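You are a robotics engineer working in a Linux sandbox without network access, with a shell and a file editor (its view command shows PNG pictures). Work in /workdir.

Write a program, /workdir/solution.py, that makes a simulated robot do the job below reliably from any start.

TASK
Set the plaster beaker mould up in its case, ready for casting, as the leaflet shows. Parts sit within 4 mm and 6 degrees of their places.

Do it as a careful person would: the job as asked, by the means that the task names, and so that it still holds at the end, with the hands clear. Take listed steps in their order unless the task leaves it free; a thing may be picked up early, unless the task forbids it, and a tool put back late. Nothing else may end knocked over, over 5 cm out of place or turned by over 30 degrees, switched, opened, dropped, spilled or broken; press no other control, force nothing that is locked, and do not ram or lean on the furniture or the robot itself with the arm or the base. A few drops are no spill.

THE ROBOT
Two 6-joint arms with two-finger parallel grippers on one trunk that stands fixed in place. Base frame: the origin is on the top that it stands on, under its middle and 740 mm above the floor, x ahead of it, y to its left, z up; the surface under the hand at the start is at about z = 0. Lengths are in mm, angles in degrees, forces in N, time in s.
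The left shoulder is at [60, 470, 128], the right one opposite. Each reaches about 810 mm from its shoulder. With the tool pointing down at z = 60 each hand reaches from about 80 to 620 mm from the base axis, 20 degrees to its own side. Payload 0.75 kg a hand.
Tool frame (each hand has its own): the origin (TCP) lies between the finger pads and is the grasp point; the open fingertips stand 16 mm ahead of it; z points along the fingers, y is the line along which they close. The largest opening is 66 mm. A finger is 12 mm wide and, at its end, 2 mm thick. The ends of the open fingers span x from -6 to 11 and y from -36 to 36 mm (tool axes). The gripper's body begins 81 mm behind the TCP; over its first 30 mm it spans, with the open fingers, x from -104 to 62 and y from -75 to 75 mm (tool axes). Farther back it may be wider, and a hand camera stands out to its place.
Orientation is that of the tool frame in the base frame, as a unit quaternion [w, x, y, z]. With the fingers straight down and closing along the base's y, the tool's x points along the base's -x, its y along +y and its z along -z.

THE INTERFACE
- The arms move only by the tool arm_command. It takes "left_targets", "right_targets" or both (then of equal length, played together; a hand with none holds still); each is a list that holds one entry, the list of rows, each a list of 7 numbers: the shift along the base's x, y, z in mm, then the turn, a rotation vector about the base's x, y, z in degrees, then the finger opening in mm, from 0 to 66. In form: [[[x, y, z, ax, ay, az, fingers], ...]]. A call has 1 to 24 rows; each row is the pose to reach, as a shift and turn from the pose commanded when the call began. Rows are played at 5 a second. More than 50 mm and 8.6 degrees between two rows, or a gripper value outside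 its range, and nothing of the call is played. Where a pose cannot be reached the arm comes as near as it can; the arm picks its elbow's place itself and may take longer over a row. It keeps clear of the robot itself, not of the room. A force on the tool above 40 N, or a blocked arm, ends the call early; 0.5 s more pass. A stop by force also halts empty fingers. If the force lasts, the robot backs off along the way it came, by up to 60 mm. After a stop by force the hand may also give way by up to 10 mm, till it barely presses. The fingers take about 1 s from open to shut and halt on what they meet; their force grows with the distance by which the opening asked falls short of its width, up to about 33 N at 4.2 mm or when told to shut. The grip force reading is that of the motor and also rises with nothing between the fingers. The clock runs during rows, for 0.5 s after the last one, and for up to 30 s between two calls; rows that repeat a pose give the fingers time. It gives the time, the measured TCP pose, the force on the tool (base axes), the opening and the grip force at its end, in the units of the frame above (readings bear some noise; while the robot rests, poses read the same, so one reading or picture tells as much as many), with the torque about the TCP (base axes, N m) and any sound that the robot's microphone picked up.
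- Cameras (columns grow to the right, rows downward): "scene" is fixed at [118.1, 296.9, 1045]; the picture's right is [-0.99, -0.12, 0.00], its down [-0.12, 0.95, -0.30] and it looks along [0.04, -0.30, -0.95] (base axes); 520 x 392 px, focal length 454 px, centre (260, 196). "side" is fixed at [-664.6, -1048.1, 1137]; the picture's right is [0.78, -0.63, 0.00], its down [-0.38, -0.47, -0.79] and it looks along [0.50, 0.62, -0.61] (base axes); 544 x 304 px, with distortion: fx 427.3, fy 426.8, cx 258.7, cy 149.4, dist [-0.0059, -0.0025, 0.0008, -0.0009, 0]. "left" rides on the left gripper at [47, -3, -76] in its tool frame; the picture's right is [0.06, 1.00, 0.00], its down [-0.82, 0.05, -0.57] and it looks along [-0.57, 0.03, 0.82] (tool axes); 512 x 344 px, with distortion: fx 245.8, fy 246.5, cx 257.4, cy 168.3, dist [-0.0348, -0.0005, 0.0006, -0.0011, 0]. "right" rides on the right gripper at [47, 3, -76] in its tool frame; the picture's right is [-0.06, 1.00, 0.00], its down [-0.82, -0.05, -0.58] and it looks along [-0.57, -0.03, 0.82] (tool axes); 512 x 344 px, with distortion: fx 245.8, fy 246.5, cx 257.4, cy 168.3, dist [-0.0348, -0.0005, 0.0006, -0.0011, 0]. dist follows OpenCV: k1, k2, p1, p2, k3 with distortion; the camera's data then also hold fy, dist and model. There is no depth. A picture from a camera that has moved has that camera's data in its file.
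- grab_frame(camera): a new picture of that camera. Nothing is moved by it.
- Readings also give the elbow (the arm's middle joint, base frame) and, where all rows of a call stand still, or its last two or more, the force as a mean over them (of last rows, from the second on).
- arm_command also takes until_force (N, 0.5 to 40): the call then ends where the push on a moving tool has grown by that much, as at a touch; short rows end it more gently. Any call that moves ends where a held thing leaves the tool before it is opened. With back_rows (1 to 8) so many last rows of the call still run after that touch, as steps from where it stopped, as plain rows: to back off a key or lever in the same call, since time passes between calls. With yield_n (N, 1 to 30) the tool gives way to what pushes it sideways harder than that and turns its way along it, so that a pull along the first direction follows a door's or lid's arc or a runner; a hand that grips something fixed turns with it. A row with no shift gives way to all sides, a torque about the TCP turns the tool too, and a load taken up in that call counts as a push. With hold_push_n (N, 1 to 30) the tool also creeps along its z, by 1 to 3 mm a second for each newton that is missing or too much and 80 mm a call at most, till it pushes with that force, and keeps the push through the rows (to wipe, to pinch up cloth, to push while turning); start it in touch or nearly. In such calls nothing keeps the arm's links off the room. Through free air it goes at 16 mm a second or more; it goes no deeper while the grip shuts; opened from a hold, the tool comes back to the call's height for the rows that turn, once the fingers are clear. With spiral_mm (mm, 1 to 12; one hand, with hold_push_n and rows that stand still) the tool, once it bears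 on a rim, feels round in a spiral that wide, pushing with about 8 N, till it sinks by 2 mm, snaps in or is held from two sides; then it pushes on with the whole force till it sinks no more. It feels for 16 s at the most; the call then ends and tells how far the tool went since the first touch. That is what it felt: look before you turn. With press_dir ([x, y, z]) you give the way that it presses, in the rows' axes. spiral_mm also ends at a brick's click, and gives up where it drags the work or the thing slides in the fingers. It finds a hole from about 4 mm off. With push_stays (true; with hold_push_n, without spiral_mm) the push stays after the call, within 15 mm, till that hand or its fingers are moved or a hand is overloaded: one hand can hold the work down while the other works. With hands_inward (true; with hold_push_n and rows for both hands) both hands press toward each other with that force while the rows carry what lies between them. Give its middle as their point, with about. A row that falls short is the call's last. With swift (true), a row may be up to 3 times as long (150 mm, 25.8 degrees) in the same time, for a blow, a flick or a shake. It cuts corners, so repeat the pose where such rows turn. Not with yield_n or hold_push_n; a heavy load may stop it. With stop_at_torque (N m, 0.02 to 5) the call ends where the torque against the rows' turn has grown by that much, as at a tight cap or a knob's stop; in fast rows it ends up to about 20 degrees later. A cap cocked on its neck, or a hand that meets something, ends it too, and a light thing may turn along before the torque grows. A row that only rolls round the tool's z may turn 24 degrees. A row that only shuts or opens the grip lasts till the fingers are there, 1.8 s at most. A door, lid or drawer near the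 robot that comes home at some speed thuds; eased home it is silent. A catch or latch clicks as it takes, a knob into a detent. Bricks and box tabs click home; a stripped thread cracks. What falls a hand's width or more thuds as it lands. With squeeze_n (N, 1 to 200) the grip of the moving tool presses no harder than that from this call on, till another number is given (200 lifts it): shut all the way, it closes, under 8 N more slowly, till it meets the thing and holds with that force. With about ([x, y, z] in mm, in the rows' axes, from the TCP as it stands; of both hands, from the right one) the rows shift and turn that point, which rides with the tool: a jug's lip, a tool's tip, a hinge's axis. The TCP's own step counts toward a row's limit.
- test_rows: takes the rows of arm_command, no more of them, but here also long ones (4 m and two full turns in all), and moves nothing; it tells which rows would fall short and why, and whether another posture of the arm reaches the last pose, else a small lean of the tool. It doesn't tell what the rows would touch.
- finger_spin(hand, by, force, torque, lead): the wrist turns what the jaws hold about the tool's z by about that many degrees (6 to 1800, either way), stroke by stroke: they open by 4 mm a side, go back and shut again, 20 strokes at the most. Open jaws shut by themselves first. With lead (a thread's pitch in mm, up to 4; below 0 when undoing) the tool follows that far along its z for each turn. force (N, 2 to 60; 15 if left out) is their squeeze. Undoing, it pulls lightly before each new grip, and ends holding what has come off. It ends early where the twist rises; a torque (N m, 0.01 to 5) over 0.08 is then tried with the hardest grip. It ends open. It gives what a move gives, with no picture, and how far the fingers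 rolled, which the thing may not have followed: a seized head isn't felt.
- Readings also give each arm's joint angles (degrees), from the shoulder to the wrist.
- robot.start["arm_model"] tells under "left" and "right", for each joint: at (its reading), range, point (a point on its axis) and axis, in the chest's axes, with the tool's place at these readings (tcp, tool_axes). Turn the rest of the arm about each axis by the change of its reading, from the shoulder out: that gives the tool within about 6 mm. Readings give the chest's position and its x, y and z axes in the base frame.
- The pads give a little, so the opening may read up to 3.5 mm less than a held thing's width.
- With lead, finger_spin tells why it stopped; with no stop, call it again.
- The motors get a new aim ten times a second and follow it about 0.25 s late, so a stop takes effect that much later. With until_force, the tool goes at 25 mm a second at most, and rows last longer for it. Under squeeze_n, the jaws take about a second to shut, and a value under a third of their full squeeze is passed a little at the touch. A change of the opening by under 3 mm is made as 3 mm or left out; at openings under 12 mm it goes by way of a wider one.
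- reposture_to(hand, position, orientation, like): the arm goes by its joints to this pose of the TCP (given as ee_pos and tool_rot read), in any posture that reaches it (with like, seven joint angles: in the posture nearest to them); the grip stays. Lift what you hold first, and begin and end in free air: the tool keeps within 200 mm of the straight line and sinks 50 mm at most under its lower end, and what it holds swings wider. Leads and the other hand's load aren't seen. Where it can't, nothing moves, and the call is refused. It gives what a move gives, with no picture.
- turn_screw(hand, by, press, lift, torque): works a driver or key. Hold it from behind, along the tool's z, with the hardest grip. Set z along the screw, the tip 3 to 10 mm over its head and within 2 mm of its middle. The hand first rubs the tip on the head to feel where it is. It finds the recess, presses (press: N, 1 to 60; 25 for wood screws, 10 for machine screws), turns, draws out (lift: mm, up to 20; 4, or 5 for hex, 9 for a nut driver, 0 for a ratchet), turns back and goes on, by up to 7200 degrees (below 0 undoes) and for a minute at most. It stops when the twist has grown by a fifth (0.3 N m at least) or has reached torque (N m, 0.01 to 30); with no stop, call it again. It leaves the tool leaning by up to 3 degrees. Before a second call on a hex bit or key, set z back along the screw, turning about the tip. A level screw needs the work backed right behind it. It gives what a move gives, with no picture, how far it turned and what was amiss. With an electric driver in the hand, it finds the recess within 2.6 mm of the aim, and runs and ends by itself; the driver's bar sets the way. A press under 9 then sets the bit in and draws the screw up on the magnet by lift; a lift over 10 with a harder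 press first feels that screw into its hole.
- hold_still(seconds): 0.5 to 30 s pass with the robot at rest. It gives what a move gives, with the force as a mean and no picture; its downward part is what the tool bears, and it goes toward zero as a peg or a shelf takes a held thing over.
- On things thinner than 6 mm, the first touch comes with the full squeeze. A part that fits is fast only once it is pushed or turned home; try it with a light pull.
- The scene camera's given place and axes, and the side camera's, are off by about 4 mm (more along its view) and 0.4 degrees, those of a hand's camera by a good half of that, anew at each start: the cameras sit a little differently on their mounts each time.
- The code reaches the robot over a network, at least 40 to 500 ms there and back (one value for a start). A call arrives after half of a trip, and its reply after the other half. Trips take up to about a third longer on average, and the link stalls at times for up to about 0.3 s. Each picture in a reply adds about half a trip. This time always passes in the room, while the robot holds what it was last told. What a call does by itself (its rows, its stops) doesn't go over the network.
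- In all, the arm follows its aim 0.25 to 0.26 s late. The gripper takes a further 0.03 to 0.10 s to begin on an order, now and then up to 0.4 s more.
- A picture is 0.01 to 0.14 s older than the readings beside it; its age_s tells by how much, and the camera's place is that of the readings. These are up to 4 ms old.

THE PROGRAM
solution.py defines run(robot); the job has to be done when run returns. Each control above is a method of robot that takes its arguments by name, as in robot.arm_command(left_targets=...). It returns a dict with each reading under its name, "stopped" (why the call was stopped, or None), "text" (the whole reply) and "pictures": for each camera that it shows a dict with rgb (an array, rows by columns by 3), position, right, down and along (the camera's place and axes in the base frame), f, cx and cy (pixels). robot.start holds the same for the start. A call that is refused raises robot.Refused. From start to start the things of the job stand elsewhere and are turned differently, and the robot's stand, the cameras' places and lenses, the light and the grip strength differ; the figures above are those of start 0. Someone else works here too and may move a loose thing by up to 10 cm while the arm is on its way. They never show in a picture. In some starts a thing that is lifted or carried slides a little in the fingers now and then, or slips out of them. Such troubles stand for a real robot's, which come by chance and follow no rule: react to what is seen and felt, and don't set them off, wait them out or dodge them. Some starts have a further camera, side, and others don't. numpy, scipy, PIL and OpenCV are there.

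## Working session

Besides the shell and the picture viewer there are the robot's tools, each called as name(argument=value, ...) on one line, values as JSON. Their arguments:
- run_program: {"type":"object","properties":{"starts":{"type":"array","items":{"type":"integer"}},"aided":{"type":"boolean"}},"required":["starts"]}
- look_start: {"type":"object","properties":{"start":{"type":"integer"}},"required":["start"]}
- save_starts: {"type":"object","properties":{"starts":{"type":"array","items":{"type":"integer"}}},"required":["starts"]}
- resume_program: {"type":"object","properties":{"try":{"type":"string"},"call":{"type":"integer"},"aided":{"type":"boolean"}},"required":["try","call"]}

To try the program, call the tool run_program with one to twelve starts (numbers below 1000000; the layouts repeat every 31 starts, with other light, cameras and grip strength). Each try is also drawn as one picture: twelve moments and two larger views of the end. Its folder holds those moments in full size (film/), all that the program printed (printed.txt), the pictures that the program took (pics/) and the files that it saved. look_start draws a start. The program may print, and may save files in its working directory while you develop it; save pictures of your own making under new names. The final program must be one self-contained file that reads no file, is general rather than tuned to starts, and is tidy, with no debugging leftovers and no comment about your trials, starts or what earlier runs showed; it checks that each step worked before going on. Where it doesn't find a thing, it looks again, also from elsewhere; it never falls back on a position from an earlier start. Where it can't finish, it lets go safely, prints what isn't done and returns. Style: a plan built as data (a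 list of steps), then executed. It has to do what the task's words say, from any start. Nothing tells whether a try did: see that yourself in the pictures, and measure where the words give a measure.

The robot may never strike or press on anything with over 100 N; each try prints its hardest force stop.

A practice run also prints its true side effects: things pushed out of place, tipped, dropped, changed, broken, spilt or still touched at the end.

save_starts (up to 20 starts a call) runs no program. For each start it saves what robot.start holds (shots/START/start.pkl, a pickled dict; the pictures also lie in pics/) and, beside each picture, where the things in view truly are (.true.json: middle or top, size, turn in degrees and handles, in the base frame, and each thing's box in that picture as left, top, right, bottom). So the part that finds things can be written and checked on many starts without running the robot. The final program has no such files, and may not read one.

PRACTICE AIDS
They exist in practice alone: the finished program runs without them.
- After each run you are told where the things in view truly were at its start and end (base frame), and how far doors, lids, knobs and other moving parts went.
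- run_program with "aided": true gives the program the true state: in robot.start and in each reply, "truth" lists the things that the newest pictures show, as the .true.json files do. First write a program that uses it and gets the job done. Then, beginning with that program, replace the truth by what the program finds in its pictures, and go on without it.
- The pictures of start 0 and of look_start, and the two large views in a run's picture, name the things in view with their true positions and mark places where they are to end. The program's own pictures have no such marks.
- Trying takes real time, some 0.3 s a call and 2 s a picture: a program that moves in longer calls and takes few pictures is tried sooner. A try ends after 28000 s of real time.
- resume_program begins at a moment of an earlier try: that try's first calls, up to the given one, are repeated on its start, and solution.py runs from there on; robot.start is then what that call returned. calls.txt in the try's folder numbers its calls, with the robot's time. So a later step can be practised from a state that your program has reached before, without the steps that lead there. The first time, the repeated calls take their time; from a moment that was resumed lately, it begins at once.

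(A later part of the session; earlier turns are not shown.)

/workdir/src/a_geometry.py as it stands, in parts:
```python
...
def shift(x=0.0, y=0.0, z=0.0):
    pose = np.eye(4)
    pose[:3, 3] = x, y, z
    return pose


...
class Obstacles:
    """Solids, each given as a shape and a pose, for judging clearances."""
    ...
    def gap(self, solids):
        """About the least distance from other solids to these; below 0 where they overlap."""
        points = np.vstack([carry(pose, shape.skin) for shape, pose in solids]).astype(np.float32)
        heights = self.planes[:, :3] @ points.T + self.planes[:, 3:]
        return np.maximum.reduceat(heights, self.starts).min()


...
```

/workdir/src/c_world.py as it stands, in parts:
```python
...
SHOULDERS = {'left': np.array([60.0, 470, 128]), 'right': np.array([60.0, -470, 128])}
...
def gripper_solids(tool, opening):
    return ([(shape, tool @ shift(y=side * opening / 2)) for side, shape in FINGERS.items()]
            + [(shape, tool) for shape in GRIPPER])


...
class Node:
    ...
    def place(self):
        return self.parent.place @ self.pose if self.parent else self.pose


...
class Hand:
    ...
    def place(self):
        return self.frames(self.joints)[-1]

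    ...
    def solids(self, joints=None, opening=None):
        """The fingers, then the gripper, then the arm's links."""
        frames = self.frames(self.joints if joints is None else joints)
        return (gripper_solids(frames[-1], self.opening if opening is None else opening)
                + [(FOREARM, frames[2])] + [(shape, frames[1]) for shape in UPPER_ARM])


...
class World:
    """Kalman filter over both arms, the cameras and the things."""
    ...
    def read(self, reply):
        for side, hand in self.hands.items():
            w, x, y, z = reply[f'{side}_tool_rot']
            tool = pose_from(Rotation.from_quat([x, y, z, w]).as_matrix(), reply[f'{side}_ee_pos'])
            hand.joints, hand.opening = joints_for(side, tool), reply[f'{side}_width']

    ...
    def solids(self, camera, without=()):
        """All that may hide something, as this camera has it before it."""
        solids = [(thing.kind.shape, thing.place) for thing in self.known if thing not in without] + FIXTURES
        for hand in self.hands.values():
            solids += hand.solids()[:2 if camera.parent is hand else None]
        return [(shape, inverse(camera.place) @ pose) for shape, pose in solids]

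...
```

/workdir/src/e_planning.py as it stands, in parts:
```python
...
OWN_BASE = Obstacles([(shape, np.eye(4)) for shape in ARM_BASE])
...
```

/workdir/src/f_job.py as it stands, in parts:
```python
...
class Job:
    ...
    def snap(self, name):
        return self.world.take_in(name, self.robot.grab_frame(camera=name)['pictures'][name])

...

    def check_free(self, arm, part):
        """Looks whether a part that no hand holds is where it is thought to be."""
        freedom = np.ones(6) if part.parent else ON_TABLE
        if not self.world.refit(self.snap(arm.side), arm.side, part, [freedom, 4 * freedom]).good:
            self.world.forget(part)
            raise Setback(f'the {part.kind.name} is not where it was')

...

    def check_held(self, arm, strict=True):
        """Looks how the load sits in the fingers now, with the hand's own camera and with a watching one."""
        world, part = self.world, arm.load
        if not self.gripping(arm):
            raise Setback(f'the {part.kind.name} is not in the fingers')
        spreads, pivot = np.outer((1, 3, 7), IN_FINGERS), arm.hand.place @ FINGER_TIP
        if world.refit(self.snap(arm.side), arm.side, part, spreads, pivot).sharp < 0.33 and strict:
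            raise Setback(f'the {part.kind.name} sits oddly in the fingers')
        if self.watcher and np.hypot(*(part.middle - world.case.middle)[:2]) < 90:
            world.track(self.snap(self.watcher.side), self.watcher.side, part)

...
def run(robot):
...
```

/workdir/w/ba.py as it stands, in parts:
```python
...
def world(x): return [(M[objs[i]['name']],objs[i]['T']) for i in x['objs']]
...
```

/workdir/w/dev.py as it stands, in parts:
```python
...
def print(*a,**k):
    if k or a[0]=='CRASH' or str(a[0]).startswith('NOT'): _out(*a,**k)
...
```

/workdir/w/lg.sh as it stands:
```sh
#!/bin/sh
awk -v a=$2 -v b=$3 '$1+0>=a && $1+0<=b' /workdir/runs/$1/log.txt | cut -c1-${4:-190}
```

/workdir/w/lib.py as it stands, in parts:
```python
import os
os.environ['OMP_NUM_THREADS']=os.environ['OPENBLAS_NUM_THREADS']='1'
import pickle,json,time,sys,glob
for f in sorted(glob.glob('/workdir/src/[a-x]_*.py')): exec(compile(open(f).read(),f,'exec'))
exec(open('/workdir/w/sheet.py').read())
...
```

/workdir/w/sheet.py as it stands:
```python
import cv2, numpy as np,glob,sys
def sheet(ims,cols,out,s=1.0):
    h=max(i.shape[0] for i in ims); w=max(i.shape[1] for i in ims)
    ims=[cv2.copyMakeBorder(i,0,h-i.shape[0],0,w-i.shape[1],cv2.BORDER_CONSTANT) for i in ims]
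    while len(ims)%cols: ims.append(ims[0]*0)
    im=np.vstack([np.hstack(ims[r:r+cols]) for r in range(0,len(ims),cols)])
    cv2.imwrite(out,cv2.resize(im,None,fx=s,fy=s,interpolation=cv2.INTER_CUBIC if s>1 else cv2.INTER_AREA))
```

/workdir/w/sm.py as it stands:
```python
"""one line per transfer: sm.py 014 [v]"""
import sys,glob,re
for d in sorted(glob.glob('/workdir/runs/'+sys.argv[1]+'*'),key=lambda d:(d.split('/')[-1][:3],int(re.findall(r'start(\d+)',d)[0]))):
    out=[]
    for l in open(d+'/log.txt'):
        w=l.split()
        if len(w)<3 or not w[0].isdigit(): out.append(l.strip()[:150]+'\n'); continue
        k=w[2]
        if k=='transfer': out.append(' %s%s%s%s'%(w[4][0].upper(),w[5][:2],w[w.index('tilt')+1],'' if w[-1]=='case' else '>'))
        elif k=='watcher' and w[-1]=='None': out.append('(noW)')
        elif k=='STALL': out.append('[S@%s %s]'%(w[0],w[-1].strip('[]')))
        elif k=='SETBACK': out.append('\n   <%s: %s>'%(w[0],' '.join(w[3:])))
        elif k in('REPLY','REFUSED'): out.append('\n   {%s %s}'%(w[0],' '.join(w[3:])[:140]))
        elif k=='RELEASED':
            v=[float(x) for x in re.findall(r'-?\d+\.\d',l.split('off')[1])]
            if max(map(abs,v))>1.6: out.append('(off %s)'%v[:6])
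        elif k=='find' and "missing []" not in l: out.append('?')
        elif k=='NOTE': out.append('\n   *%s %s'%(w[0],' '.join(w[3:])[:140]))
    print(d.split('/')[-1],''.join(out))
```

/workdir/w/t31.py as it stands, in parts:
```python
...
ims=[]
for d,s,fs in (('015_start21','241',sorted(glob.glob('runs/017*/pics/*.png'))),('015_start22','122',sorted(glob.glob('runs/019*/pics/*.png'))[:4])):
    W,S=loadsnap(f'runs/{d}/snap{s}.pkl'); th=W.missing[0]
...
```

run_program(starts=[3,21,22,26,40,41,42,43], aided=true)

```text
start 3: the program ran to its end; ended at 932 s after 384 calls; force stops 0; side effects: none; picture: runs/023_start3/film.png
truly, at the start (base frame, mm): foot piece middle [76.0, 72.0, 13.0], turned -80.0 degrees; side piece middle [187.0, 266.0, 46.0], turned -80.0 degrees; side piece middle [245.0, 160.0, 46.0], turned -113.0 degrees; side piece middle [397.0, -24.0, 46.0], turned 80.0 degrees; side piece middle [377.0, 244.0, 46.0], turned -110.0 degrees; collar half middle [-20.0, -221.0, 12.0], turned -70.0 degrees; collar half middle [73.0, -321.0, 12.0], turned 26.0 degrees; mould band middle [257.0, -424.0, 16.0], turned -110.0 degrees; filling cup middle [371.0, -234.0, 25.0], turned 38.0 degrees; leaflet middle [561.0, -151.0, 133.0], turned -103.0 degrees; mould case middle [232.0, -101.0, 31.0], turned -104.0 degrees
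truly, at the end (base frame, mm): foot piece middle [232.0, -101.0, 33.0], turned 180.0 degrees; side piece middle [222.0, -136.0, 74.0], turned -15.0 degrees; side piece middle [240.0, -66.0, 74.0], turned 166.0 degrees; side piece middle [197.0, -93.0, 74.0], turned -104.0 degrees; side piece middle [267.0, -111.0, 74.0], turned 76.0 degrees; collar half middle [209.0, -95.0, 125.0], turned -104.0 degrees; collar half middle [73.0, -321.0, 12.0], turned 26.0 degrees; mould band middle [257.0, -424.0, 16.0], turned -110.0 degrees; filling cup middle [371.0, -234.0, 25.0], turned 38.0 degrees
NOT done: the far collar half onto the keys
NOT done: the band onto the shoulders
NOT done: the filling cup into the collar

start 21: the program ran to its end; ended at 1103 s after 441 calls; force stops 0; side effects: none; picture: runs/023_start21/film.png
truly, at the start (base frame, mm): foot piece middle [318.0, 123.0, 13.0], turned 176.0 degrees; side piece middle [234.0, 204.0, 46.0], turned 115.0 degrees; side piece middle [78.0, 174.0, 46.0], turned -68.0 degrees; side piece middle [139.0, -17.0, 46.0], turned -76.0 degrees; side piece middle [423.0, 156.0, 46.0], turned 160.0 degrees; collar half middle [318.0, -523.0, 12.0], turned 140.0 degrees; collar half middle [190.0, -191.0, 12.0], turned 63.0 degrees; mould band middle [385.0, -300.0, 16.0], turned -26.0 degrees; filling cup middle [485.0, -61.0, 25.0], turned -110.0 degrees; mould case middle [337.0, -95.0, 31.0], turned -86.0 degrees; leaflet middle [666.0, -132.0, 133.0], turned -87.0 degrees
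truly, at the end (base frame, mm): foot piece middle [337.0, -95.0, 33.0], turned -2.0 degrees; side piece middle [372.0, -93.0, 74.0], turned 93.0 degrees; side piece middle [339.0, -131.0, 74.0], turned 3.0 degrees; side piece middle [302.0, -98.0, 74.0], turned -87.0 degrees; side piece middle [335.0, -60.0, 74.0], turned -177.0 degrees; collar half middle [313.0, -97.0, 125.0], turned -87.0 degrees; collar half middle [361.0, -94.0, 125.0], turned 93.0 degrees; mould band middle [337.0, -95.0, 110.0], turned -87.0 degrees; filling cup middle [338.0, -95.0, 148.0], turned 158.0 degrees

start 22: the program ran to its end; ended at 1626 s after 571 calls; force stops 0; side effects: none; picture: runs/023_start22/film.png
truly, at the start (base frame, mm): foot piece middle [527.0, 394.0, 13.0], turned -32.0 degrees; side piece middle [419.0, 353.0, 46.0], turned 115.0 degrees; side piece middle [375.0, 157.0, 46.0], turned -17.0 degrees; side piece middle [551.0, 235.0, 46.0], turned 159.0 degrees; side piece middle [86.0, 142.0, 46.0], turned 156.0 degrees; collar half middle [133.0, -70.0, 12.0], turned -145.0 degrees; collar half middle [159.0, -275.0, 12.0], turned 88.0 degrees; mould band middle [384.0, -219.0, 16.0], turned 110.0 degrees; filling cup middle [476.0, -26.0, 25.0], turned 78.0 degrees; mould case middle [315.0, 24.0, 31.0], turned -101.0 degrees; leaflet middle [642.0, -52.0, 133.0], turned -100.0 degrees
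truly, at the end (base frame, mm): foot piece middle [315.0, 23.0, 33.0], turned -129.0 degrees; side piece middle [280.0, 30.0, 74.0], turned -101.0 degrees; side piece middle [308.0, -11.0, 74.0], turned -11.0 degrees; side piece middle [350.0, 16.0, 74.0], turned 79.0 degrees; side piece middle [322.0, 57.0, 74.0], turned 169.0 degrees; collar half middle [291.0, 27.0, 125.0], turned -100.0 degrees; collar half middle [338.0, 18.0, 125.0], turned 79.0 degrees; mould band middle [314.0, 22.0, 110.0], turned 79.0 degrees; filling cup middle [315.0, 23.0, 148.0], turned 7.0 degrees

start 26: the program ran to its end; ended at 1196 s after 453 calls; force stops 0; side effects: none; picture: runs/023_start26/film.png
truly, at the start (base frame, mm): foot piece middle [537.0, 332.0, 13.0], turned 161.0 degrees; side piece middle [151.0, 105.0, 46.0], turned 34.0 degrees; side piece middle [198.0, 347.0, 46.0], turned 37.0 degrees; side piece middle [552.0, 181.0, 46.0], turned 0.0 degrees; side piece middle [463.0, 54.0, 46.0], turned -90.0 degrees; collar half middle [130.0, -151.0, 12.0], turned 46.0 degrees; collar half middle [176.0, -301.0, 12.0], turned -65.0 degrees; mould band middle [370.0, -300.0, 16.0], turned -51.0 degrees; filling cup middle [241.0, -130.0, 25.0], turned 154.0 degrees; mould case middle [327.0, 15.0, 31.0], turned -97.0 degrees; leaflet middle [632.0, -99.0, 133.0], turned -100.0 degrees
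truly, at the end (base frame, mm): foot piece middle [327.0, 15.0, 33.0], turned 63.0 degrees; side piece middle [291.0, 19.0, 74.0], turned -97.0 degrees; side piece middle [362.0, 10.0, 74.0], turned 83.0 degrees; side piece middle [322.0, -20.0, 74.0], turned -7.0 degrees; side piece middle [331.0, 49.0, 74.0], turned 173.0 degrees; collar half middle [350.0, 11.0, 125.0], turned 82.0 degrees; collar half middle [302.0, 16.0, 125.0], turned -96.0 degrees; mould band middle [326.0, 13.0, 110.0], turned -97.0 degrees; filling cup middle [327.0, 14.0, 148.0], turned 154.0 degrees

start 40: the program ran to its end; ended at 992 s after 344 calls; force stops 0; side effects: none; picture: runs/023_start40/film.png
truly, at the start (base frame, mm): foot piece middle [79.0, 319.0, 13.0], turned -48.0 degrees; side piece middle [419.0, 213.0, 46.0], turned 70.0 degrees; side piece middle [292.0, 239.0, 46.0], turned 13.0 degrees; side piece middle [114.0, 171.0, 46.0], turned 174.0 degrees; side piece middle [246.0, 144.0, 46.0], turned 168.0 degrees; collar half middle [249.0, -180.0, 12.0], turned 158.0 degrees; collar half middle [43.0, -298.0, 12.0], turned -32.0 degrees; mould band middle [275.0, -389.0, 16.0], turned -21.0 degrees; filling cup middle [350.0, -22.0, 25.0], turned -37.0 degrees; mould case middle [182.0, -14.0, 31.0], turned -102.0 degrees; leaflet middle [505.0, -77.0, 133.0], turned -100.0 degrees
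truly, at the end (base frame, mm): foot piece middle [182.0, -15.0, 33.0], turned -153.0 degrees; side piece middle [174.0, -49.0, 74.0], turned -12.0 degrees; side piece middle [147.0, -7.0, 74.0], turned -102.0 degrees; side piece middle [217.0, -23.0, 74.0], turned 78.0 degrees; side piece middle [189.0, 19.0, 74.0], turned 168.0 degrees; collar half middle [244.0, -131.0, 24.0], turned 176.0 degrees; collar half middle [43.0, -298.0, 12.0], turned -32.0 degrees; mould band middle [275.0, -389.0, 16.0], turned -21.0 degrees; filling cup middle [350.0, -22.0, 25.0], turned -37.0 degrees
CRASH lost part

start 41: the program ran to its end; ended at 1301 s after 532 calls; force stops 0; side effects: none; picture: runs/023_start41/film.png
truly, at the start (base frame, mm): foot piece middle [450.0, -175.0, 13.0], turned -156.0 degrees; side piece middle [302.0, 151.0, 46.0], turned 11.0 degrees; side piece middle [118.0, 81.0, 46.0], turned -26.0 degrees; side piece middle [401.0, 324.0, 46.0], turned 53.0 degrees; side piece middle [490.0, 210.0, 46.0], turned 12.0 degrees; collar half middle [132.0, -94.0, 12.0], turned 59.0 degrees; collar half middle [122.0, -240.0, 12.0], turned 90.0 degrees; mould band middle [390.0, -349.0, 16.0], turned 149.0 degrees; filling cup middle [501.0, 4.0, 25.0], turned -121.0 degrees; mould case middle [339.0, -20.0, 31.0], turned -90.0 degrees; leaflet middle [672.0, -27.0, 133.0], turned -90.0 degrees
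truly, at the end (base frame, mm): foot piece middle [339.0, -21.0, 33.0], turned 114.0 degrees; side piece middle [374.0, -20.0, 74.0], turned 90.0 degrees; side piece middle [303.0, -20.0, 74.0], turned -90.0 degrees; side piece middle [338.0, -55.0, 74.0], turned 0.0 degrees; side piece middle [339.0, 14.0, 74.0], turned 180.0 degrees; collar half middle [363.0, -20.0, 125.0], turned 90.0 degrees; collar half middle [315.0, -19.0, 125.0], turned -91.0 degrees; mould band middle [339.0, -19.0, 110.0], turned -90.0 degrees; filling cup middle [340.0, -20.0, 148.0], turned -121.0 degrees

start 42: the program ran to its end; ended at 960 s after 398 calls; force stops 0; side effects: none; picture: runs/023_start42/film.png
truly, at the start (base frame, mm): foot piece middle [177.0, 115.0, 13.0], turned 33.0 degrees; side piece middle [264.0, 451.0, 46.0], turned 124.0 degrees; side piece middle [355.0, 412.0, 46.0], turned -93.0 degrees; side piece middle [85.0, 293.0, 46.0], turned -132.0 degrees; side piece middle [310.0, 246.0, 46.0], turned 16.0 degrees; collar half middle [118.0, -147.0, 12.0], turned -92.0 degrees; collar half middle [148.0, -255.0, 12.0], turned -178.0 degrees; mould band middle [369.0, -111.0, 16.0], turned -41.0 degrees; filling cup middle [465.0, 281.0, 25.0], turned 35.0 degrees; mould case middle [323.0, 105.0, 31.0], turned -85.0 degrees
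truly, at the end (base frame, mm): foot piece middle [323.0, 105.0, 33.0], turned -52.0 degrees; side piece middle [287.0, 102.0, 74.0], turned -85.0 degrees; side piece middle [325.0, 69.0, 74.0], turned 5.0 degrees; side piece middle [358.0, 108.0, 74.0], turned 95.0 degrees; side piece middle [319.0, 140.0, 74.0], turned -175.0 degrees; collar half middle [299.0, 103.0, 125.0], turned -84.0 degrees; collar half middle [347.0, 107.0, 125.0], turned 95.0 degrees; mould band middle [323.0, 104.0, 110.0], turned -85.0 degrees; filling cup middle [324.0, 105.0, 148.0], turned -51.0 degrees

start 43: the program ran to its end; ended at 1125 s after 474 calls; force stops 0; side effects: none; picture: runs/023_start43/film.png
truly, at the start (base frame, mm): foot piece middle [195.0, 183.0, 13.0], turned -30.0 degrees; side piece middle [370.0, 185.0, 46.0], turned -176.0 degrees; side piece middle [375.0, 87.0, 46.0], turned 90.0 degrees; side piece middle [500.0, 8.0, 46.0], turned 85.0 degrees; side piece middle [524.0, 200.0, 46.0], turned -125.0 degrees; collar half middle [151.0, -178.0, 12.0], turned 140.0 degrees; collar half middle [26.0, -208.0, 12.0], turned 154.0 degrees; mould band middle [381.0, -334.0, 16.0], turned -70.0 degrees; filling cup middle [488.0, -162.0, 25.0], turned 155.0 degrees; mould case middle [333.0, -66.0, 31.0], turned -96.0 degrees; leaflet middle [673.0, -59.0, 133.0], turned -96.0 degrees
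truly, at the end (base frame, mm): foot piece middle [333.0, -66.0, 33.0], turned 54.0 degrees; side piece middle [369.0, -70.0, 74.0], turned 84.0 degrees; side piece middle [329.0, -101.0, 74.0], turned -6.0 degrees; side piece middle [336.0, -31.0, 74.0], turned 174.0 degrees; side piece middle [298.0, -62.0, 74.0], turned -96.0 degrees; collar half middle [308.0, -64.0, 125.0], turned -96.0 degrees; collar half middle [357.0, -69.0, 125.0], turned 85.0 degrees; mould band middle [333.0, -66.0, 110.0], turned -96.0 degrees; filling cup middle [332.0, -67.0, 148.0], turned 89.0 degrees
```

```bash
cd /workdir && python w/sm.py 023
```

```text
023_start3  Rfo8 Rsi8 Lsi0> Rsi0 Lsi0> Rsi8 Lsi16 Rco0 Rco8
   {319 arm_command None []}
   <320: the right arm fell short> Rco0
   {328 arm_command None []}
   <329: the right arm fell short> Rco16
   {337 arm_command None []}
   <338: the right arm fell short> Rco8
   {346 arm_command None []}
   <347: the right arm fell short> Rco0
   {355 arm_command None []}
   <356: the right arm fell short> Rco16
   {364 arm_command None []}
   <365: the right arm fell short> Rco24
   {372 arm_command None []}
   <373: the right arm fell short> Rco8
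   {380 arm_command None []}
   <381: the right arm fell short>
023_start21 ???? Lfo24 Rsi0 Rsi24 Lsi0> Rsi0 Lsi0> Rsi0 Rco0 Rco16 Rba0 Rfi8
023_start22  Lfo0 Lsi0
   {75 arm_command stopped in row 6 (left hand): the held thing left the tool; the commanded pose is now the measured one []}
   <76: stopped in row 6 (left hand): the held thing left the tool; the commanded pose is now the measured one> Lsi0[S@110 8.8] Lsi8
   <146: the left arm has no clear way> Rsi0 Lsi8 Lsi0[S@267 5.4] Lco0 Rco16
   {338 arm_command stopped in row 7 (right hand): the held thing left the tool; the commanded pose is now the measured one []}
   <339: stopped in row 7 (right hand): the held thing left the tool; the commanded pose is now the measured one>? Rco16 Rba0[S@414 38.9][S@423 41.7][S@433 41.0][S@441 41.0][S@452 41.6][S@462 42.0]
   <463: the band does not go into its place> Rba8[S@503 45.7] Rfi16
023_start26  Lfo0 Lsi0 Lsi16
   <125: the left arm has no clear way> Rsi0 Lsi16 Lsi8 Rco8
   {272 arm_command stopped in row 12 (right hand): the held thing left the tool; the commanded pose is now the measured one ['heard: thud']}
   <273: stopped in row 12 (right hand): the held thing left the tool; the commanded pose is now the measured one> Rco8 Rco24 Rba0[S@369 40.8][S@377 41.5][S@386 40.5][S@395 41.3] Rfi16
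023_start40  Lfo8 Lsi0 Lsi8 Lsi0 Lsi0 Rco8
   {233 arm_command stopped in row 7 (right hand): the held thing left the tool; the commanded pose is now the measured one []}
   <234: stopped in row 7 (right hand): the held thing left the tool; the commanded pose is now the measured one>???????????????
   <291: not found: collar half>???????????????
   <344: not found: collar half>
023_start41  Rfo0 Rsi0 Lsi0> Rsi0 Lsi16 Lsi0 Rco0 Rco8
   <300: the collar half is not where it was> Rco8 Rba0[S@361 38.4][S@374 13.2][S@396 5.4][S@411 7.7][S@426 3.7][S@442 3.6]
   <443: the band does not go into its place> Lba0 Lfi24
023_start42 ???? Lfo0 Lsi0 Lsi0 Lsi0 Lsi0 Lco16 Rco0> Lco0 Lba8 Lfi0
023_start43  Lfo16 Lsi16 Lsi0> Rsi0 Lsi0> Rsi0[S@224 27.4] Rsi32> Rsi8 Rco0 Rco0 Rba0[S@411 47.0][S@420 47.1] Rfi0(off [1.0, -1.8, -0.2, 0.0, -0.1, -0.0])
```

```bash
cd /workdir && w/lg.sh 023_start3 312 330 150; python - <<'E'
exec(open('/workdir/w/lib.py').read())
st,rec=pickle.load(open('runs/023_start3/rec.pkl','rb'))
W=World(st)
for i in (318,327,336,345):
    n,kw,r=rec[i]; print([l for l in r['text'].split('\n') if 'reach' in l], len(kw['right_targets'][0]))
    for k in(i-1,i): W.read(rec[k][2]) if 'right_ee_pos' in rec[k][2] else 0; h=W.hands['right']; print(h.joints,h.place[:3,3],OWN_BASE.gap(gripper_solids(shift(*-SHOULDERS['right'])@h.place,50)),Obstacles(h.solids()[7:]).gap(h.solids()[:6]))
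E
python w/sm.py 015 | grep -o "ba[0-9]*.*" | cut -c1-80
```

```text
312  748   slide miss [-0.2  1.9  1.6  0.1  0.1  0.1] F [-0.5 -1.0 -2.3] w 39.5
315  755   pic115 scene 0.1s ca1:116/99/100
315  755  transfer 3.8s right collar half 10 at [  70.8 -314.6   12.0] tilt 8 to case
318  765   pic116 right 0.1s co10:226/99/100 | chg [ 0.3  0.1  0.0 -0.0 -0.0  0.2] err [ 1.2 -1.9 -0.5  1.0]
319  767 REPLY arm_command None []
320  768 SETBACK the right arm fell short
320  768 STEP the far collar half onto the keys
321  770   slide miss [-0.2 -1.4 -3.1 -0.5  0.1 -0.4] F [-1.2  1.3  0.1] w 47.6
324  777   pic117 scene 0.1s ca1:116/96/100
324  777  transfer 3.9s right collar half 10 at [  70.9 -314.5   12.0] tilt 0 to case
327  788   pic118 right 0.1s ca1:25/76/-65 co10:178/98/100 | chg [-0.1  0.2  0.0 -0.0 -0.0 -0.0] err [ 1.0 -1.8 -0.5  1.0]
328  790 REPLY arm_command None []
329  790 SETBACK the right arm fell short
329  790 STEP the far collar half onto the keys
330  793   slide miss [-0.1 -0.2 -0.5  0.1 -0.0 -0.0] F [-0.4 -0.2  0.3] w 47.6
["right hand out of reach, approached as far as the arm can: row 3 (row 3: the arm would meet the robot's body; short by 8.0 mm and 0.0 degrees)"] 8
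[39.93  4.54 83.57 -0.06 92.53 39.82] [ 352.40 -225.50  232.40] 182.02197 211.19267
[ 74.05 -29.71 150.87   4.57  64.92  41.46] [  84.40 -332.10   64.90] 9.951851 49.501404
["right hand out of reach, approached as far as the arm can: row 3 (row 3: the arm would meet the robot's body; short by 7.0 mm and 0.0 degrees)"] 8
[ 74.05 -29.71 150.87   4.57  64.92  41.46] [  84.40 -332.10   64.90] 9.951851 49.501404
[ 82.59 -34.09 153.14  -2.07  61.45  53.43] [  84.60 -329.90   64.70] 6.5894165 42.0103
["right hand out of reach, approached as far as the arm can: row 3 (row 3: the arm would meet the robot's body; short by 4.0 mm and 0.0 degrees)"] 8
[ 82.59 -34.09 153.14  -2.07  61.45  53.43] [  84.60 -329.90   64.70] 6.5894165 42.0103
[ 67.43 -23.21 148.76   9.06  67.40  32.82] [  86.00 -331.80   60.10] 15.562996 55.02217
["right hand out of reach, approached as far as the arm can: row 3 (row 3: the arm would meet the robot's body; short by 9.0 mm and 0.0 degrees)"] 8
[ 67.43 -23.21 148.76   9.06  67.40  32.82] [  86.00 -331.80   60.10] 15.562996 55.02217
[ 73.76 -29.96 150.80   4.36  64.86  41.42] [  86.00 -331.60   65.70] 9.947067 49.625854
ba8(off [-1.7, 0.3, 0.7, -0.2, 0.2, -0.5]) Lfi0
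ba0 Rfi0
ba0 Rfi8
ba0 Rfi0
ba0 Lfi8
ba0
band is not where it was> Rba8 Rfi8
ba0 Lfi8
ba8[S@340 -1.9](off [1.7, 0.2, 0.3, -0.0, -0.0, 0.1]) Lfi0
```

```bash
cd /workdir && w/lg.sh 023_start22 398 425 175; w/lg.sh 023_start41 350 412 175 | grep -v "slide\|trim"
```

```text
400 1170   watcher 0.5s [ 349.9  162.9  273.4]
401 1170   pic154 right 0.2s ca1:103/98/66 ba2:134/71/90 | chg [ 0.3 -0.2 -3.4 -0.4  2.1 -0.0] err [ 2.5  0.1 -0.8 -1.1] tilt 3
402 1170   pic155 left 0.2s ca1:30/100/97 ba2:237/64/61 | chg [-1.6 -0.1  1.1  0.2  0.5  0.1] err [ 1.0 -0.1  0.3 -1.0] tilt 3
403 1175   slide miss [ 0.8  0.1 -0.0  0.1 -0.1  0.0] F [-0.1 -0.4 -2.2] w 13.1
404 1175   pic156 right 0.2s ca1:108/100/57 ba2:135/65/79 | chg [-0.4 -0.3 -0.0 -0.3  0.2  0.0] err [ 0.5  0.0 -0.1 -0.1] tilt 1
404 1175   pic157 right 0.2s ca1:108/100/57 ba2:134/66/76 | chg [-0.8 -0.5  0.3 -0.7  0.3  0.0] err [ 0.1 -0.2  0.2 -0.1] tilt 1
404 1175   pic158 right 0.2s ca1:108/100/57 ba2:130/78/94 | chg [ 4.1 -0.1 -3.2  0.2 -1.1 -0.1] err [ 5.0  0.2 -3.3 -0.3] tilt 1
405 1175   pic159 left 0.2s ba2:260/45/56 | chg [-0.1  0.1  0.1  0.3 -0.1  0.0] err [ 4.9  0.3 -3.3 -0.2] tilt 1
406 1180   slide miss [ 0.2  1.4  0.4  0.0 -0.1  0.0] F [-3.9 -5.9 -4.3] w 13.1
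407 1183   slide miss [ 0.6  0.6 -1.2 -0.2  0.1 -0.0] F [-6.7 -9.0 -6.2] w 13.1
408 1183   pic160 right 0.2s ca1:104/94/51 ba2:129/76/94 | chg [-0.0  0.0 -0.2 -0.1  0.1 -0.0] err [ 4.6  0.8 -3.4 -0.9] tilt 1
409 1183   pic161 left 0.1s ca1:27/100/99 ba2:251/38/46? | chg [-0.4  0.1  0.4  0.0  0.1  0.1] err [ 4.2  0.9 -3.0 -0.9] tilt 1
410 1187   trim  miss [ 0.0  0.3 -2.4 -0.3  0.3 -0.1]
413 1198   pic162 right 0.2s ca1:106/97/52 ba2:121/76/90 | chg [-0.2 -0.1  4.4  0.1 -3.2 -0.1] err [ 4.0  0.9 -3.3 -0.3] tilt 3
414 1198   pic163 left 0.1s ba2:225/43/73 | chg [-0.3 -0.1  0.2  0.0  0.1 -0.0] err [ 3.7  0.8 -3.0 -0.3] tilt 3
414 1198   lower to (0, 0, 32, 1.8) [ 0.0  0.0] at [  1.1   1.2  38.9] max 44.4 rot [ 0.1 -3.7 -0.3] F [ 1.5  3.2  0.2]
414 1198   STALL band 1.3 [  1.1   1.2  38.9]
415 1204   slide miss [-0.3  0.3 -2.6 -0.0  0.2  0.1] F [-4.5 -9.3 -7.1] w 13.1
416 1206   slide miss [ 0.6 -0.4 -0.2  0.0 -0.1 -0.3] F [-0.9 -3.0 -3.8] w 13.1
417 1206   pic164 right 0.2s ca1:93/100/66 ba2:125/73/94 | chg [ 0.6  0.1  0.1 -0.2 -0.4  0.0] err [ 3.8  0.8 -3.1 -0.8] tilt 1
418 1206   pic165 left 0.1s ca1:26/100/95 ba2:254/35/45? | chg [ 0.1  0.1 -0.1  0.2  0.0  0.1] err [ 3.9  0.9 -3.2 -0.8] tilt 1
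419 1210   trim  miss [-0.1 -0.5 -1.6 -0.3  0.0  0.2]
422 1221   pic166 right 0.2s ca1:96/97/53 ba2:125/72/90 | chg [ 0.0 -0.1  0.9 -0.0 -0.8 -0.0] err [ 4.6  0.8 -3.1 -0.9]
423 1221   pic167 left 0.1s ba2:236/47/70 | chg [-0.0  0.1  0.0  0.2  0.0  0.0] err [ 4.6  0.9 -3.1 -0.9]
423 1221   lower to (0, 0, 32, 1.8) [-1.0 -0.0] at [-0.3  0.9 41.7] max 43.9 rot [-0.2 -1.5  0.1] F [-1.4 -2.8 -0.7]
423 1221   STALL band 1.7 [-0.3  0.9 41.7]
424 1226   slide miss [-0.2  0.0  1.0 -0.1 -0.1  0.1] F [ 2.1  5.3 -0.7] w 13.1
425 1229   slide miss [ 1.1  0.5  0.2  0.1  0.1 -0.1] F [ 5.8  9.2  4.1] w 13.1
352  895   watcher 0.4s [ 337.6  114.1  270.6]
353  895   pic126 right 0.3s ca1:106/99/54 ba2:132/56/56 | chg [-0.7 -0.4  0.5 -0.3 -0.0 -0.1] err [ 0.7 -0.3  0.2 -0.3] tilt 1
353  895   pic127 right 0.3s ca1:106/99/54 ba2:130/62/54 | chg [-0.8 -0.5  0.6 -0.7  0.0 -0.1] err [ 0.5 -0.5  0.3 -0.3] tilt 1
353  895   pic128 right 0.3s ca1:106/99/54 ba2:129/80/75 | chg [ 4.3  0.0 -3.0  0.6 -1.5 -0.2] err [ 5.5  0.1 -3.4 -0.4] tilt 1
354  895   pic129 left 0.2s ca1:28/100/99 ba2:214/38/35? | chg [-0.5 -0.0  0.5 -0.3  0.1  0.0] err [ 5.0  0.0 -2.9 -0.4] tilt 1
356  899   pic130 right 0.3s ca1:107/94/47 ba2:125/75/71 | chg [ 0.2 -0.2 -0.1  0.1 -0.0 -0.0] err [ 4.8 -0.2 -2.9 -0.1] tilt 1
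357  899   pic131 left 0.2s ca1:25/100/100 ba2:218/42/43 | chg [-0.3 -0.1  0.3 -0.1  0.1 -0.0] err [ 4.6 -0.3 -2.6 -0.1] tilt 1
360  909   pic132 right 0.2s ca1:102/98/44 ba2:92/75/72 | chg [-0.0 -0.3  6.7  0.0 -5.2 -0.2] err [ 4.3  0.5 -2.8 -0.1] tilt 4
361  909   pic133 left 0.2s ca1:26/100/100 ba2:195/46/74 | chg [ 0.0 -0.0  0.0 -0.1  0.1 -0.0] err [ 4.3  0.4 -2.7 -0.1] tilt 4
361  909   lower to (0, 0, 32, 1.8) [ 0.0  0.0] at [-0.1 -0.5 38.4] max 45.9 rot [ 0.2 -5.1 -0.1] F [ 0.5 -0.6 -1.1]
361  909   STALL band 1 [-0.1 -0.5 38.4]
364  915   pic134 right 0.2s ca1:91/97/56 ba2:108/74/70 co10:76/39/16? | chg [-0.0  0.2  0.1 -0.1 -0.1  0.0] err [ 4.6 -0.4 -2.5  0.3] tilt 1
365  915   pic135 left 0.2s ca1:25/100/99 ba2:220/46/45 | chg [ 0.0  0.0 -0.0  0.2  0.0  0.0] err [ 4.6 -0.3 -2.5  0.3] tilt 1
369  926   pic136 right 0.2s ca1:85/97/55 ba2:86/58/76 | chg [-0.5 -0.0  1.1 -0.0 -0.3 -0.0] err [ 4.1 -0.4 -7.0 -0.0] tilt 3
369  926   pic137 right 0.2s ca1:85/97/56 ba2:117/55/54 | chg [ -4.3   0.3 -10.9  -0.5  11.5   0.3] err [  4.1   0.1 -18.5   0.4] tilt 3
369  926   pic138 right 0.2s ca1:85/97/56 ba2:120/50/53 | chg [-5.1  1.2 -9.7 -0.1 12.3  1.2] err [  3.4   0.9 -17.4   1.2] tilt 3
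370  926   pic139 left 0.2s ca1:26/100/100 ba2:201/34/77? | chg [-0.3  0.1  0.3 -0.0  0.1  0.0] err [ 3.8 -0.3 -6.7  0.0] tilt 3
370  926   lower to (0, 0, 32, 1.8) [-1.0 -0.1] at [-2.1 -0.3 35.1] max 35.5 rot [ 0.2 -0.2  0.0] F [-3.7 -6.3 -3.9]
373  937   pic140 right 0.2s ca1:89/94/46 ba2:75/72/68 | chg [ 0.8  0.3  1.1  0.0 -1.1  0.2] err [  3.6  -0.2 -17.1   0.4] tilt 14
374  937   pic141 left 0.1s ca1:39/74/69 ba2:186/40/55? | chg [ 0.4  0.1 -1.6  0.2  0.7  0.0] err [  4.3  -0.2 -18.6   0.4] tilt 14
374  937   lower to (0, 0, -2, 0) [-1.0 -0.1] at [ 1.1 -0.5 13.2] max 16.1 rot [-0.6 -1.9  0.4] F [  3.7   4.4  11.3]
374  937   STALL band 1.3 [ 1.1 -0.5 13.2]
377  943   pic142 right 0.2s ca1:85/99/64 ba2:124/55/-2? | chg [ 0.2  0.2 -3.1 -0.0  2.2  0.2] err [  4.6   0.2 -21.3   0.3] tilt 13
377  943   pic143 right 0.2s ca1:85/99/64 ba2:92/70/70 | chg [ -3.5   0.2  19.0   0.1 -13.1   0.3] err [ 0.2  0.3  0.6  0.4] tilt 13
378  943   pic144 left 0.1s ca1:41/100/97 ba2:139/85/90 | chg [ 0.1 -0.4 -0.1 -0.2  0.1 -0.3] err [ 0.3 -0.2  0.5  0.1] tilt 13
381  950   pic145 right 0.3s ca1:58/100/99 ba2:93/72/56 si8:26/24/-26! | chg [-0.2 -0.2  0.3  0.1  0.2 -0.0] err [ 0.1 -0.3  0.8 -0.3]
382  950   pic146 left 0.2s ca1:25/100/96 ba2:183/78/73 | chg [ 0.1 -0.1 -0.2  0.0  0.3 -0.0] err [ 0.2 -0.4  0.7 -0.3]
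388  966   pic147 right 0.3s ca1:63/100/100 ba2:77/60/67 si8:31/30/-26! | chg [-0.2  0.2  0.3  0.0 -0.1  0.1] err [-0.0 -0.7  1.3 -0.1]
388  966   pic148 right 0.2s ca1:63/100/100 ba2:77/62/66 si8:31/30/-26! | chg [-0.1  0.4 -2.1  0.1  1.5  0.2] err [ 0.1 -0.5 -1.1  0.1]
388  966   pic149 right 0.2s ca1:63/100/100 ba2:79/60/64 si8:31/30/-26! | chg [-0.3  0.2  0.7 -0.1 -0.3  0.1] err [-0.1 -0.8  1.7 -0.1]
389  966   pic150 left 0.2s ca1:26/100/92 ba2:168/88/80 | chg [-0.1 -0.0 -0.9 -0.1  0.6 -0.0] err [-0.1 -0.7  0.3 -0.1]
389  966   lower to (0, 0, 32, 1.8) [-1.2  0.2] at [-1.2  0.3 32.0] max 32.8 rot [ 0.2  0.5 -0.1] F [-0.1 -0.3 -3.0]
392  976   pic151 right 0.2s ca1:71/100/100 ba2:78/67/60 si8:27/11/-12! | chg [ 0.0  0.1  1.4  0.0 -0.8  0.0] err [ 0.5 -0.2  1.6 -0.2]
392  976   pic152 right 0.2s ca1:71/100/100 ba2:79/64/55 si8:27/11/-12! | chg [-0.1  0.1  3.4  0.1 -1.5  0.0] err [ 0.4 -0.2  3.6 -0.2]
392  976   pic153 right 0.2s ca1:71/100/100 ba2:80/72/53 si8:27/11/-12! | chg [-2.3  0.1 -3.8  0.0  5.5  0.1] err [-1.5 -0.2 -3.8 -0.1]
393  976   pic154 left 0.1s ca1:39/100/97 ba2:100/91/52 | chg [ 0.0 -0.0 -1.7  0.0  0.9 -0.0] err [ 0.5 -0.2 -0.1 -0.2]
393  976   lower to (0, 0, -2, 0) [-1.2  0.2] at [-1.5 -0.2  2.6] max 3.1 rot [ 0.1  0.4 -0.2] F [ 0.6  3.4  6.8]
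395  982   pic155 right 0.2s ca1:73/100/99 ba2:77/55/63 si8:26/20/-38! | chg [ 0.0  0.1  0.2  0.0  0.0  0.1] err [ 0.7  0.1  1.6  0.1]
395  982   pic156 right 0.2s ca1:73/100/99 ba2:79/61/54 si8:26/21/-38! | chg [-0.2 -0.1  3.5  0.1 -1.6 -0.1] err [ 0.6 -0.1  4.8 -0.1]
395  982   pic157 right 0.2s ca1:73/100/99 ba2:71/64/54 si8:26/20/-38! | chg [-1.3 -0.1  0.3  0.2  2.2  0.0] err [-0.7 -0.1  1.7  0.0]
396  982   pic158 left 0.1s ca1:38/100/97 ba2:101/79/19 | chg [-0.0  0.0 -1.1  0.2  0.4 -0.0] err [-0.5 -0.1  3.7 -0.1]
396  982   lower to (0, 0, -5, 1.2) [-1.2  0.2] at [-1.5 -0.1  5.4] max 7.7 rot [ 0.1 -1.6 -0.1] F [-1.3 -2.4  5.7]
396  982   STALL band 1 [-1.5 -0.1  5.4]
399  988   pic159 right 0.2s ca1:60/100/100 ba2:95/69/50 si8:28/34/-23! | chg [ 0.1  0.2 -1.4 -0.0  1.0  0.1] err [ 0.1  0.4  1.2  0.2] tilt 1
400  988   pic160 left 0.1s ba2:188/80/76 | chg [ 0.3 -0.2 -0.5 -0.1  0.2 -0.1] err [ 0.4  0.1  0.7  0.2] tilt 1
406 1003   pic161 right 0.2s ca1:61/100/100 ba2:79/56/63 si8:30/33/-22! co9:62/36/44? | chg [-0.0  0.2 -0.3  0.0  0.1  0.1] err [ 0.7 -0.6  0.3  0.1] tilt 1
406 1003   pic162 right 0.2s ca1:61/100/100 ba2:78/61/64 si8:30/33/-21! co9:62/36/44? | chg [ 0.1  0.4 -1.9  0.0  1.0  0.2] err [ 0.8 -0.4 -1.3  0.2] tilt 1
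406 1003   pic163 right 0.2s ca1:61/100/100 ba2:79/67/63 si8:30/33/-22! co9:62/38/44? | chg [ 0.0  1.1 -1.1  0.4  0.8  0.8] err [ 0.7  0.3 -0.5  0.7] tilt 1
407 1003   pic164 left 0.3s ca1:25/96/95 ba2:165/88/82 | chg [-0.2 -0.9  0.9 -0.4 -0.5 -0.7] err [ 0.6 -0.6  0.4  0.1] tilt 1
407 1003   lower to (0, 0, 32, 1.8) [-1.1  0.1] at [-1.5  0.4 34.1] max 36.4 rot [ 0.7  1.6  0.1] F [-3.7 -5.5 -2.4]
410 1014   pic165 right 0.2s ca1:73/100/99 ba2:79/67/64 si8:30/22/-16! | chg [-0.2  0.2  1.9  0.0 -1.2  0.0] err [ 0.8 -0.1  2.4 -0.3] tilt 1
410 1014   pic166 right 0.2s ca1:73/100/99 ba2:79/64/64 si8:30/18/-16! | chg [-0.2  0.1  1.9 -0.0 -1.1 -0.1] err [ 0.8 -0.3  2.5 -0.4] tilt 1
410 1014   pic167 right 0.2s ca1:73/100/99 ba2:70/73/64 si8:30/18/-16! | chg [-1.2 -0.2 -0.1 -0.1  1.5 -0.2] err [-0.3 -0.5  0.5 -0.5] tilt 1
411 1014   pic168 left 0.1s ca1:39/100/97 ba2:124/65/28 | chg [-0.1  0.0  0.6  0.0 -0.5 -0.0] err [ 0.7 -0.1  3.0 -0.3] tilt 1
411 1014   lower to (0, 0, -2, 0) [-1.1  0.1] at [-0.3 -0.1  7.7] max 8.8 rot [ 0.5 -0.7 -0.3] F [-4.6 -7.9  3.5]
411 1014   STALL band 2.2 [-0.3 -0.1  7.7]
```

```bash
cd /workdir && cat w/ovs.py; python - <<'E'
exec(open('w/sheet.py').read())
sheet([cv2.imread(x) for x in ['runs/023_start22/ov156.jpg','runs/023_start22/ov158.jpg','runs/023_start22/ov155.jpg','runs/023_start41/ov155.jpg']],2,'w/a.png',0.85)
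E
```

```text
import sys; exec(open('/workdir/w/sheet.py').read())
d=glob.glob('/workdir/runs/'+sys.argv[1]+'*')[0]; ims=[cv2.imread(f'{d}/ov{int(n):03d}.jpg') for n in sys.argv[2:]]
c=1 if len(ims)==1 else 2 if len(ims)<=4 else 3
sheet(ims,c,'/workdir/w/a.png',{1:1,2:.75,3:.52}[c])
```

View /workdir/w/a.png

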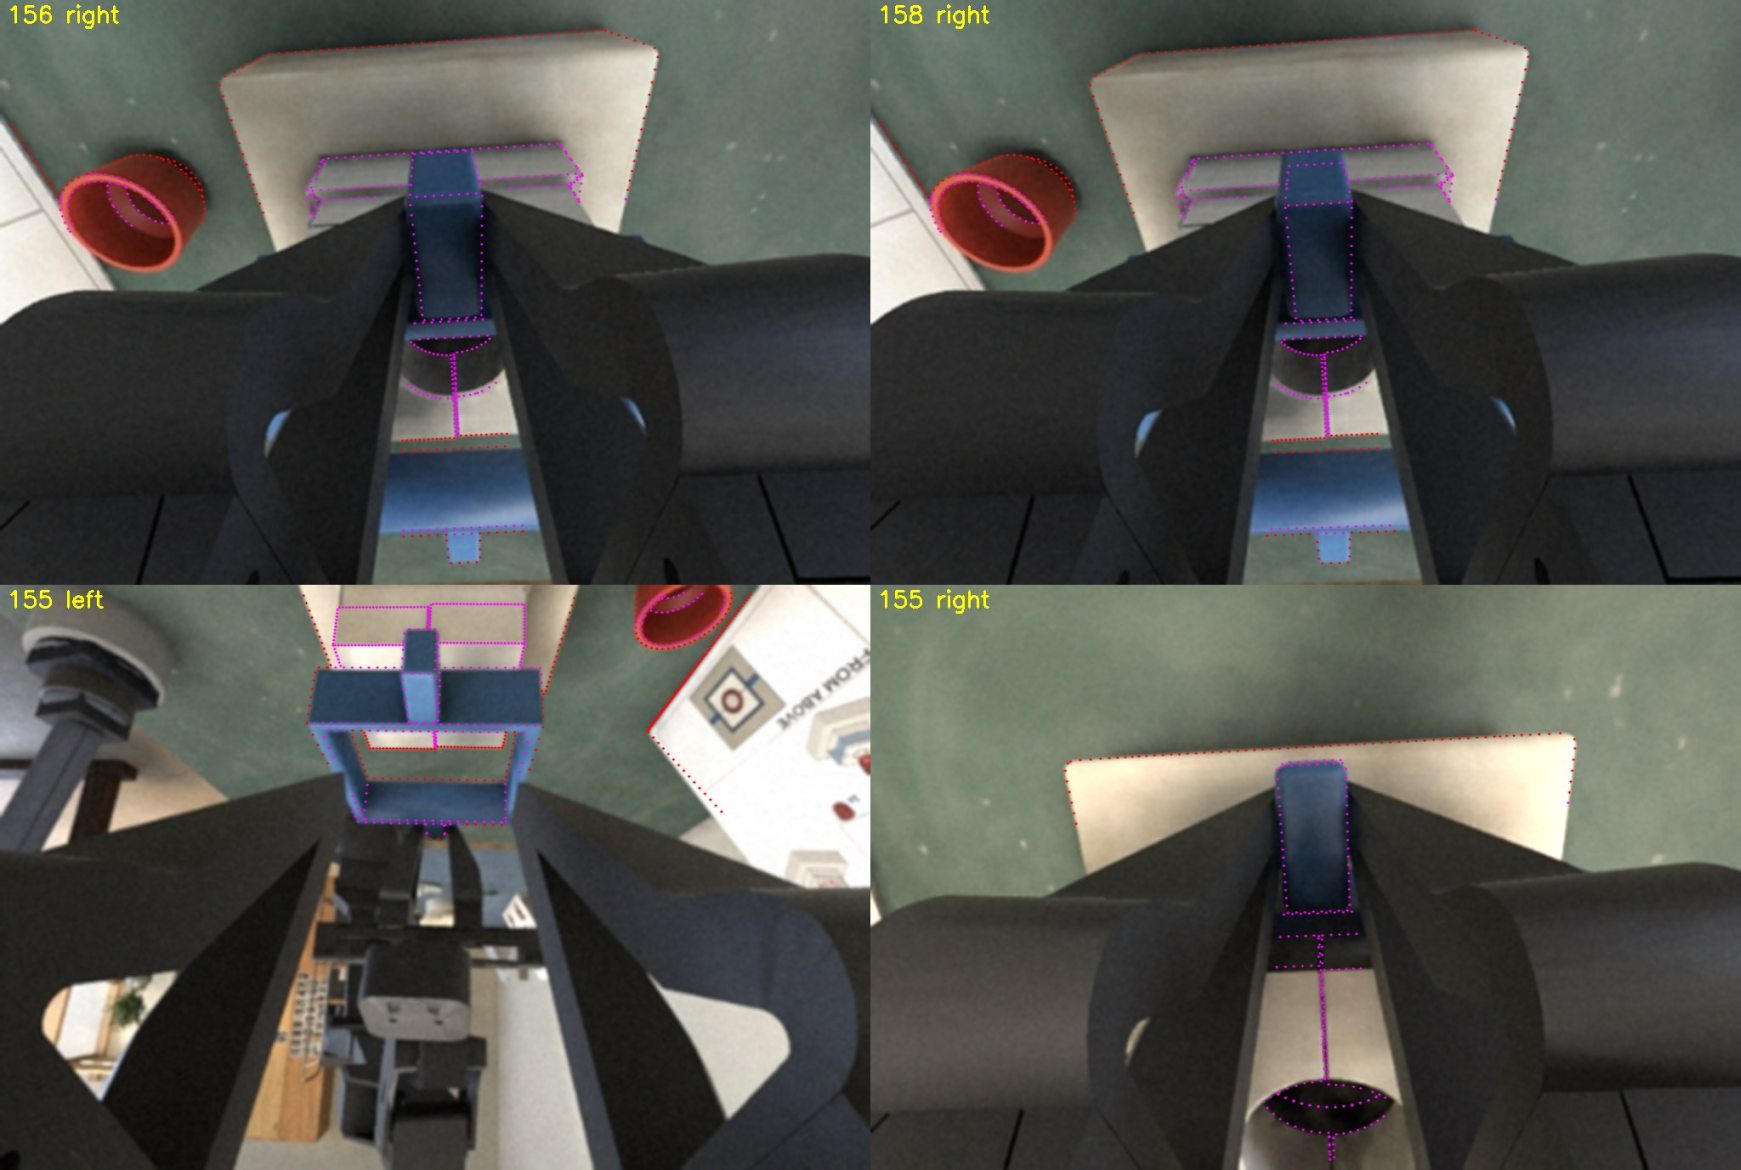

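```bash
cd /workdir && cat > w/rp.py <<'E'
"""replays a run with the source it was made with, and dumps the state before each look at a part"""
import os,sys,glob,pickle,json
os.environ['OMP_NUM_THREADS']=os.environ['OPENBLAS_NUM_THREADS']='1'
for f in sorted(glob.glob(sys.argv[1]+'/[a-x]_*.py')): exec(compile(open(f).read(),f,'exec'))
cv2.setNumThreads(1)
def loadpic(f):
    d=json.load(open(f[:-4]+'.json')); d['rgb']=cv2.imread(f)[:,:,::-1]; return d
def state(W):
    par=lambda t:None if t.parent is None else 'case' if t.parent is W.case else t.parent.side
    return dict(cov=W.covariance.astype(np.float64).copy(),hands={k:(h.errors.copy(),h.joints,h.opening,h.joints_seen) for k,h in W.hands.items()},cams={k:c.pose for k,c in W.cameras.items()},things=[(par(t),t.pose) for t in W.things])
for d in sys.argv[2:]:
    st,rec=pickle.load(open(d+'/rec.pkl','rb')); n=sum(r[0]=='grab_frame' for r in rec); pics=sorted(glob.glob(d+'/pics/*.png'))[-n:]
    class R:
        start=st; Refused=KeyError; i=0; p=0; shots=[]
        def __getattr__(s,name):
            def f(**kw):
                n,_,r=rec[R.i]; assert n==name,(R.i,n,name); R.i+=1
                if n=='grab_frame': r=dict(r,pictures={kw['camera']:loadpic(pics[R.p])}); R.shots.append((kw['camera'],pics[R.p],r.get('truth'))); R.p+=1
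                return r
            return f
    out=[]; old={}
    for nm in('check_held','check_free'):
        old[nm]=getattr(Job,nm)
        def g(J,arm,*a,nm=nm,**k):
            part=arm.load if nm=='check_held' else a[0]; R.shots=[]
            out.append(dict(what=nm,call=R.i,side=arm.side,part=J.world.things.index(part),state=state(J.world),shots=R.shots))
            try: return old[nm](J,arm,*a,**k)
            finally: R.shots=[]
        setattr(Job,nm,g)
    _p=print; print=lambda *a:0
    try: run(R())
    except Exception as e: _p('stopped',repr(e))
    print=_p
    for nm in old: setattr(Job,nm,old[nm])
    print(d,R.i,len(rec),len(out)); pickle.dump(out,open(d+'/looks.pkl','wb'))
E
cp -r src w/src_023; (python w/rp.py w/src_023 runs/023_start{22,41,21,3} & python w/rp.py w/src_023 runs/023_start{26,43,42,40}; wait)
```

```text
runs/023_start26 453 453 86
runs/023_start43 474 474 95
runs/023_start42 398 398 75
stopped IndexError('list index out of range')
runs/023_start40 344 344 42
runs/023_start22 571 571 111
runs/023_start41 532 532 105
runs/023_start21 441 441 85
runs/023_start3 384 384 69
```

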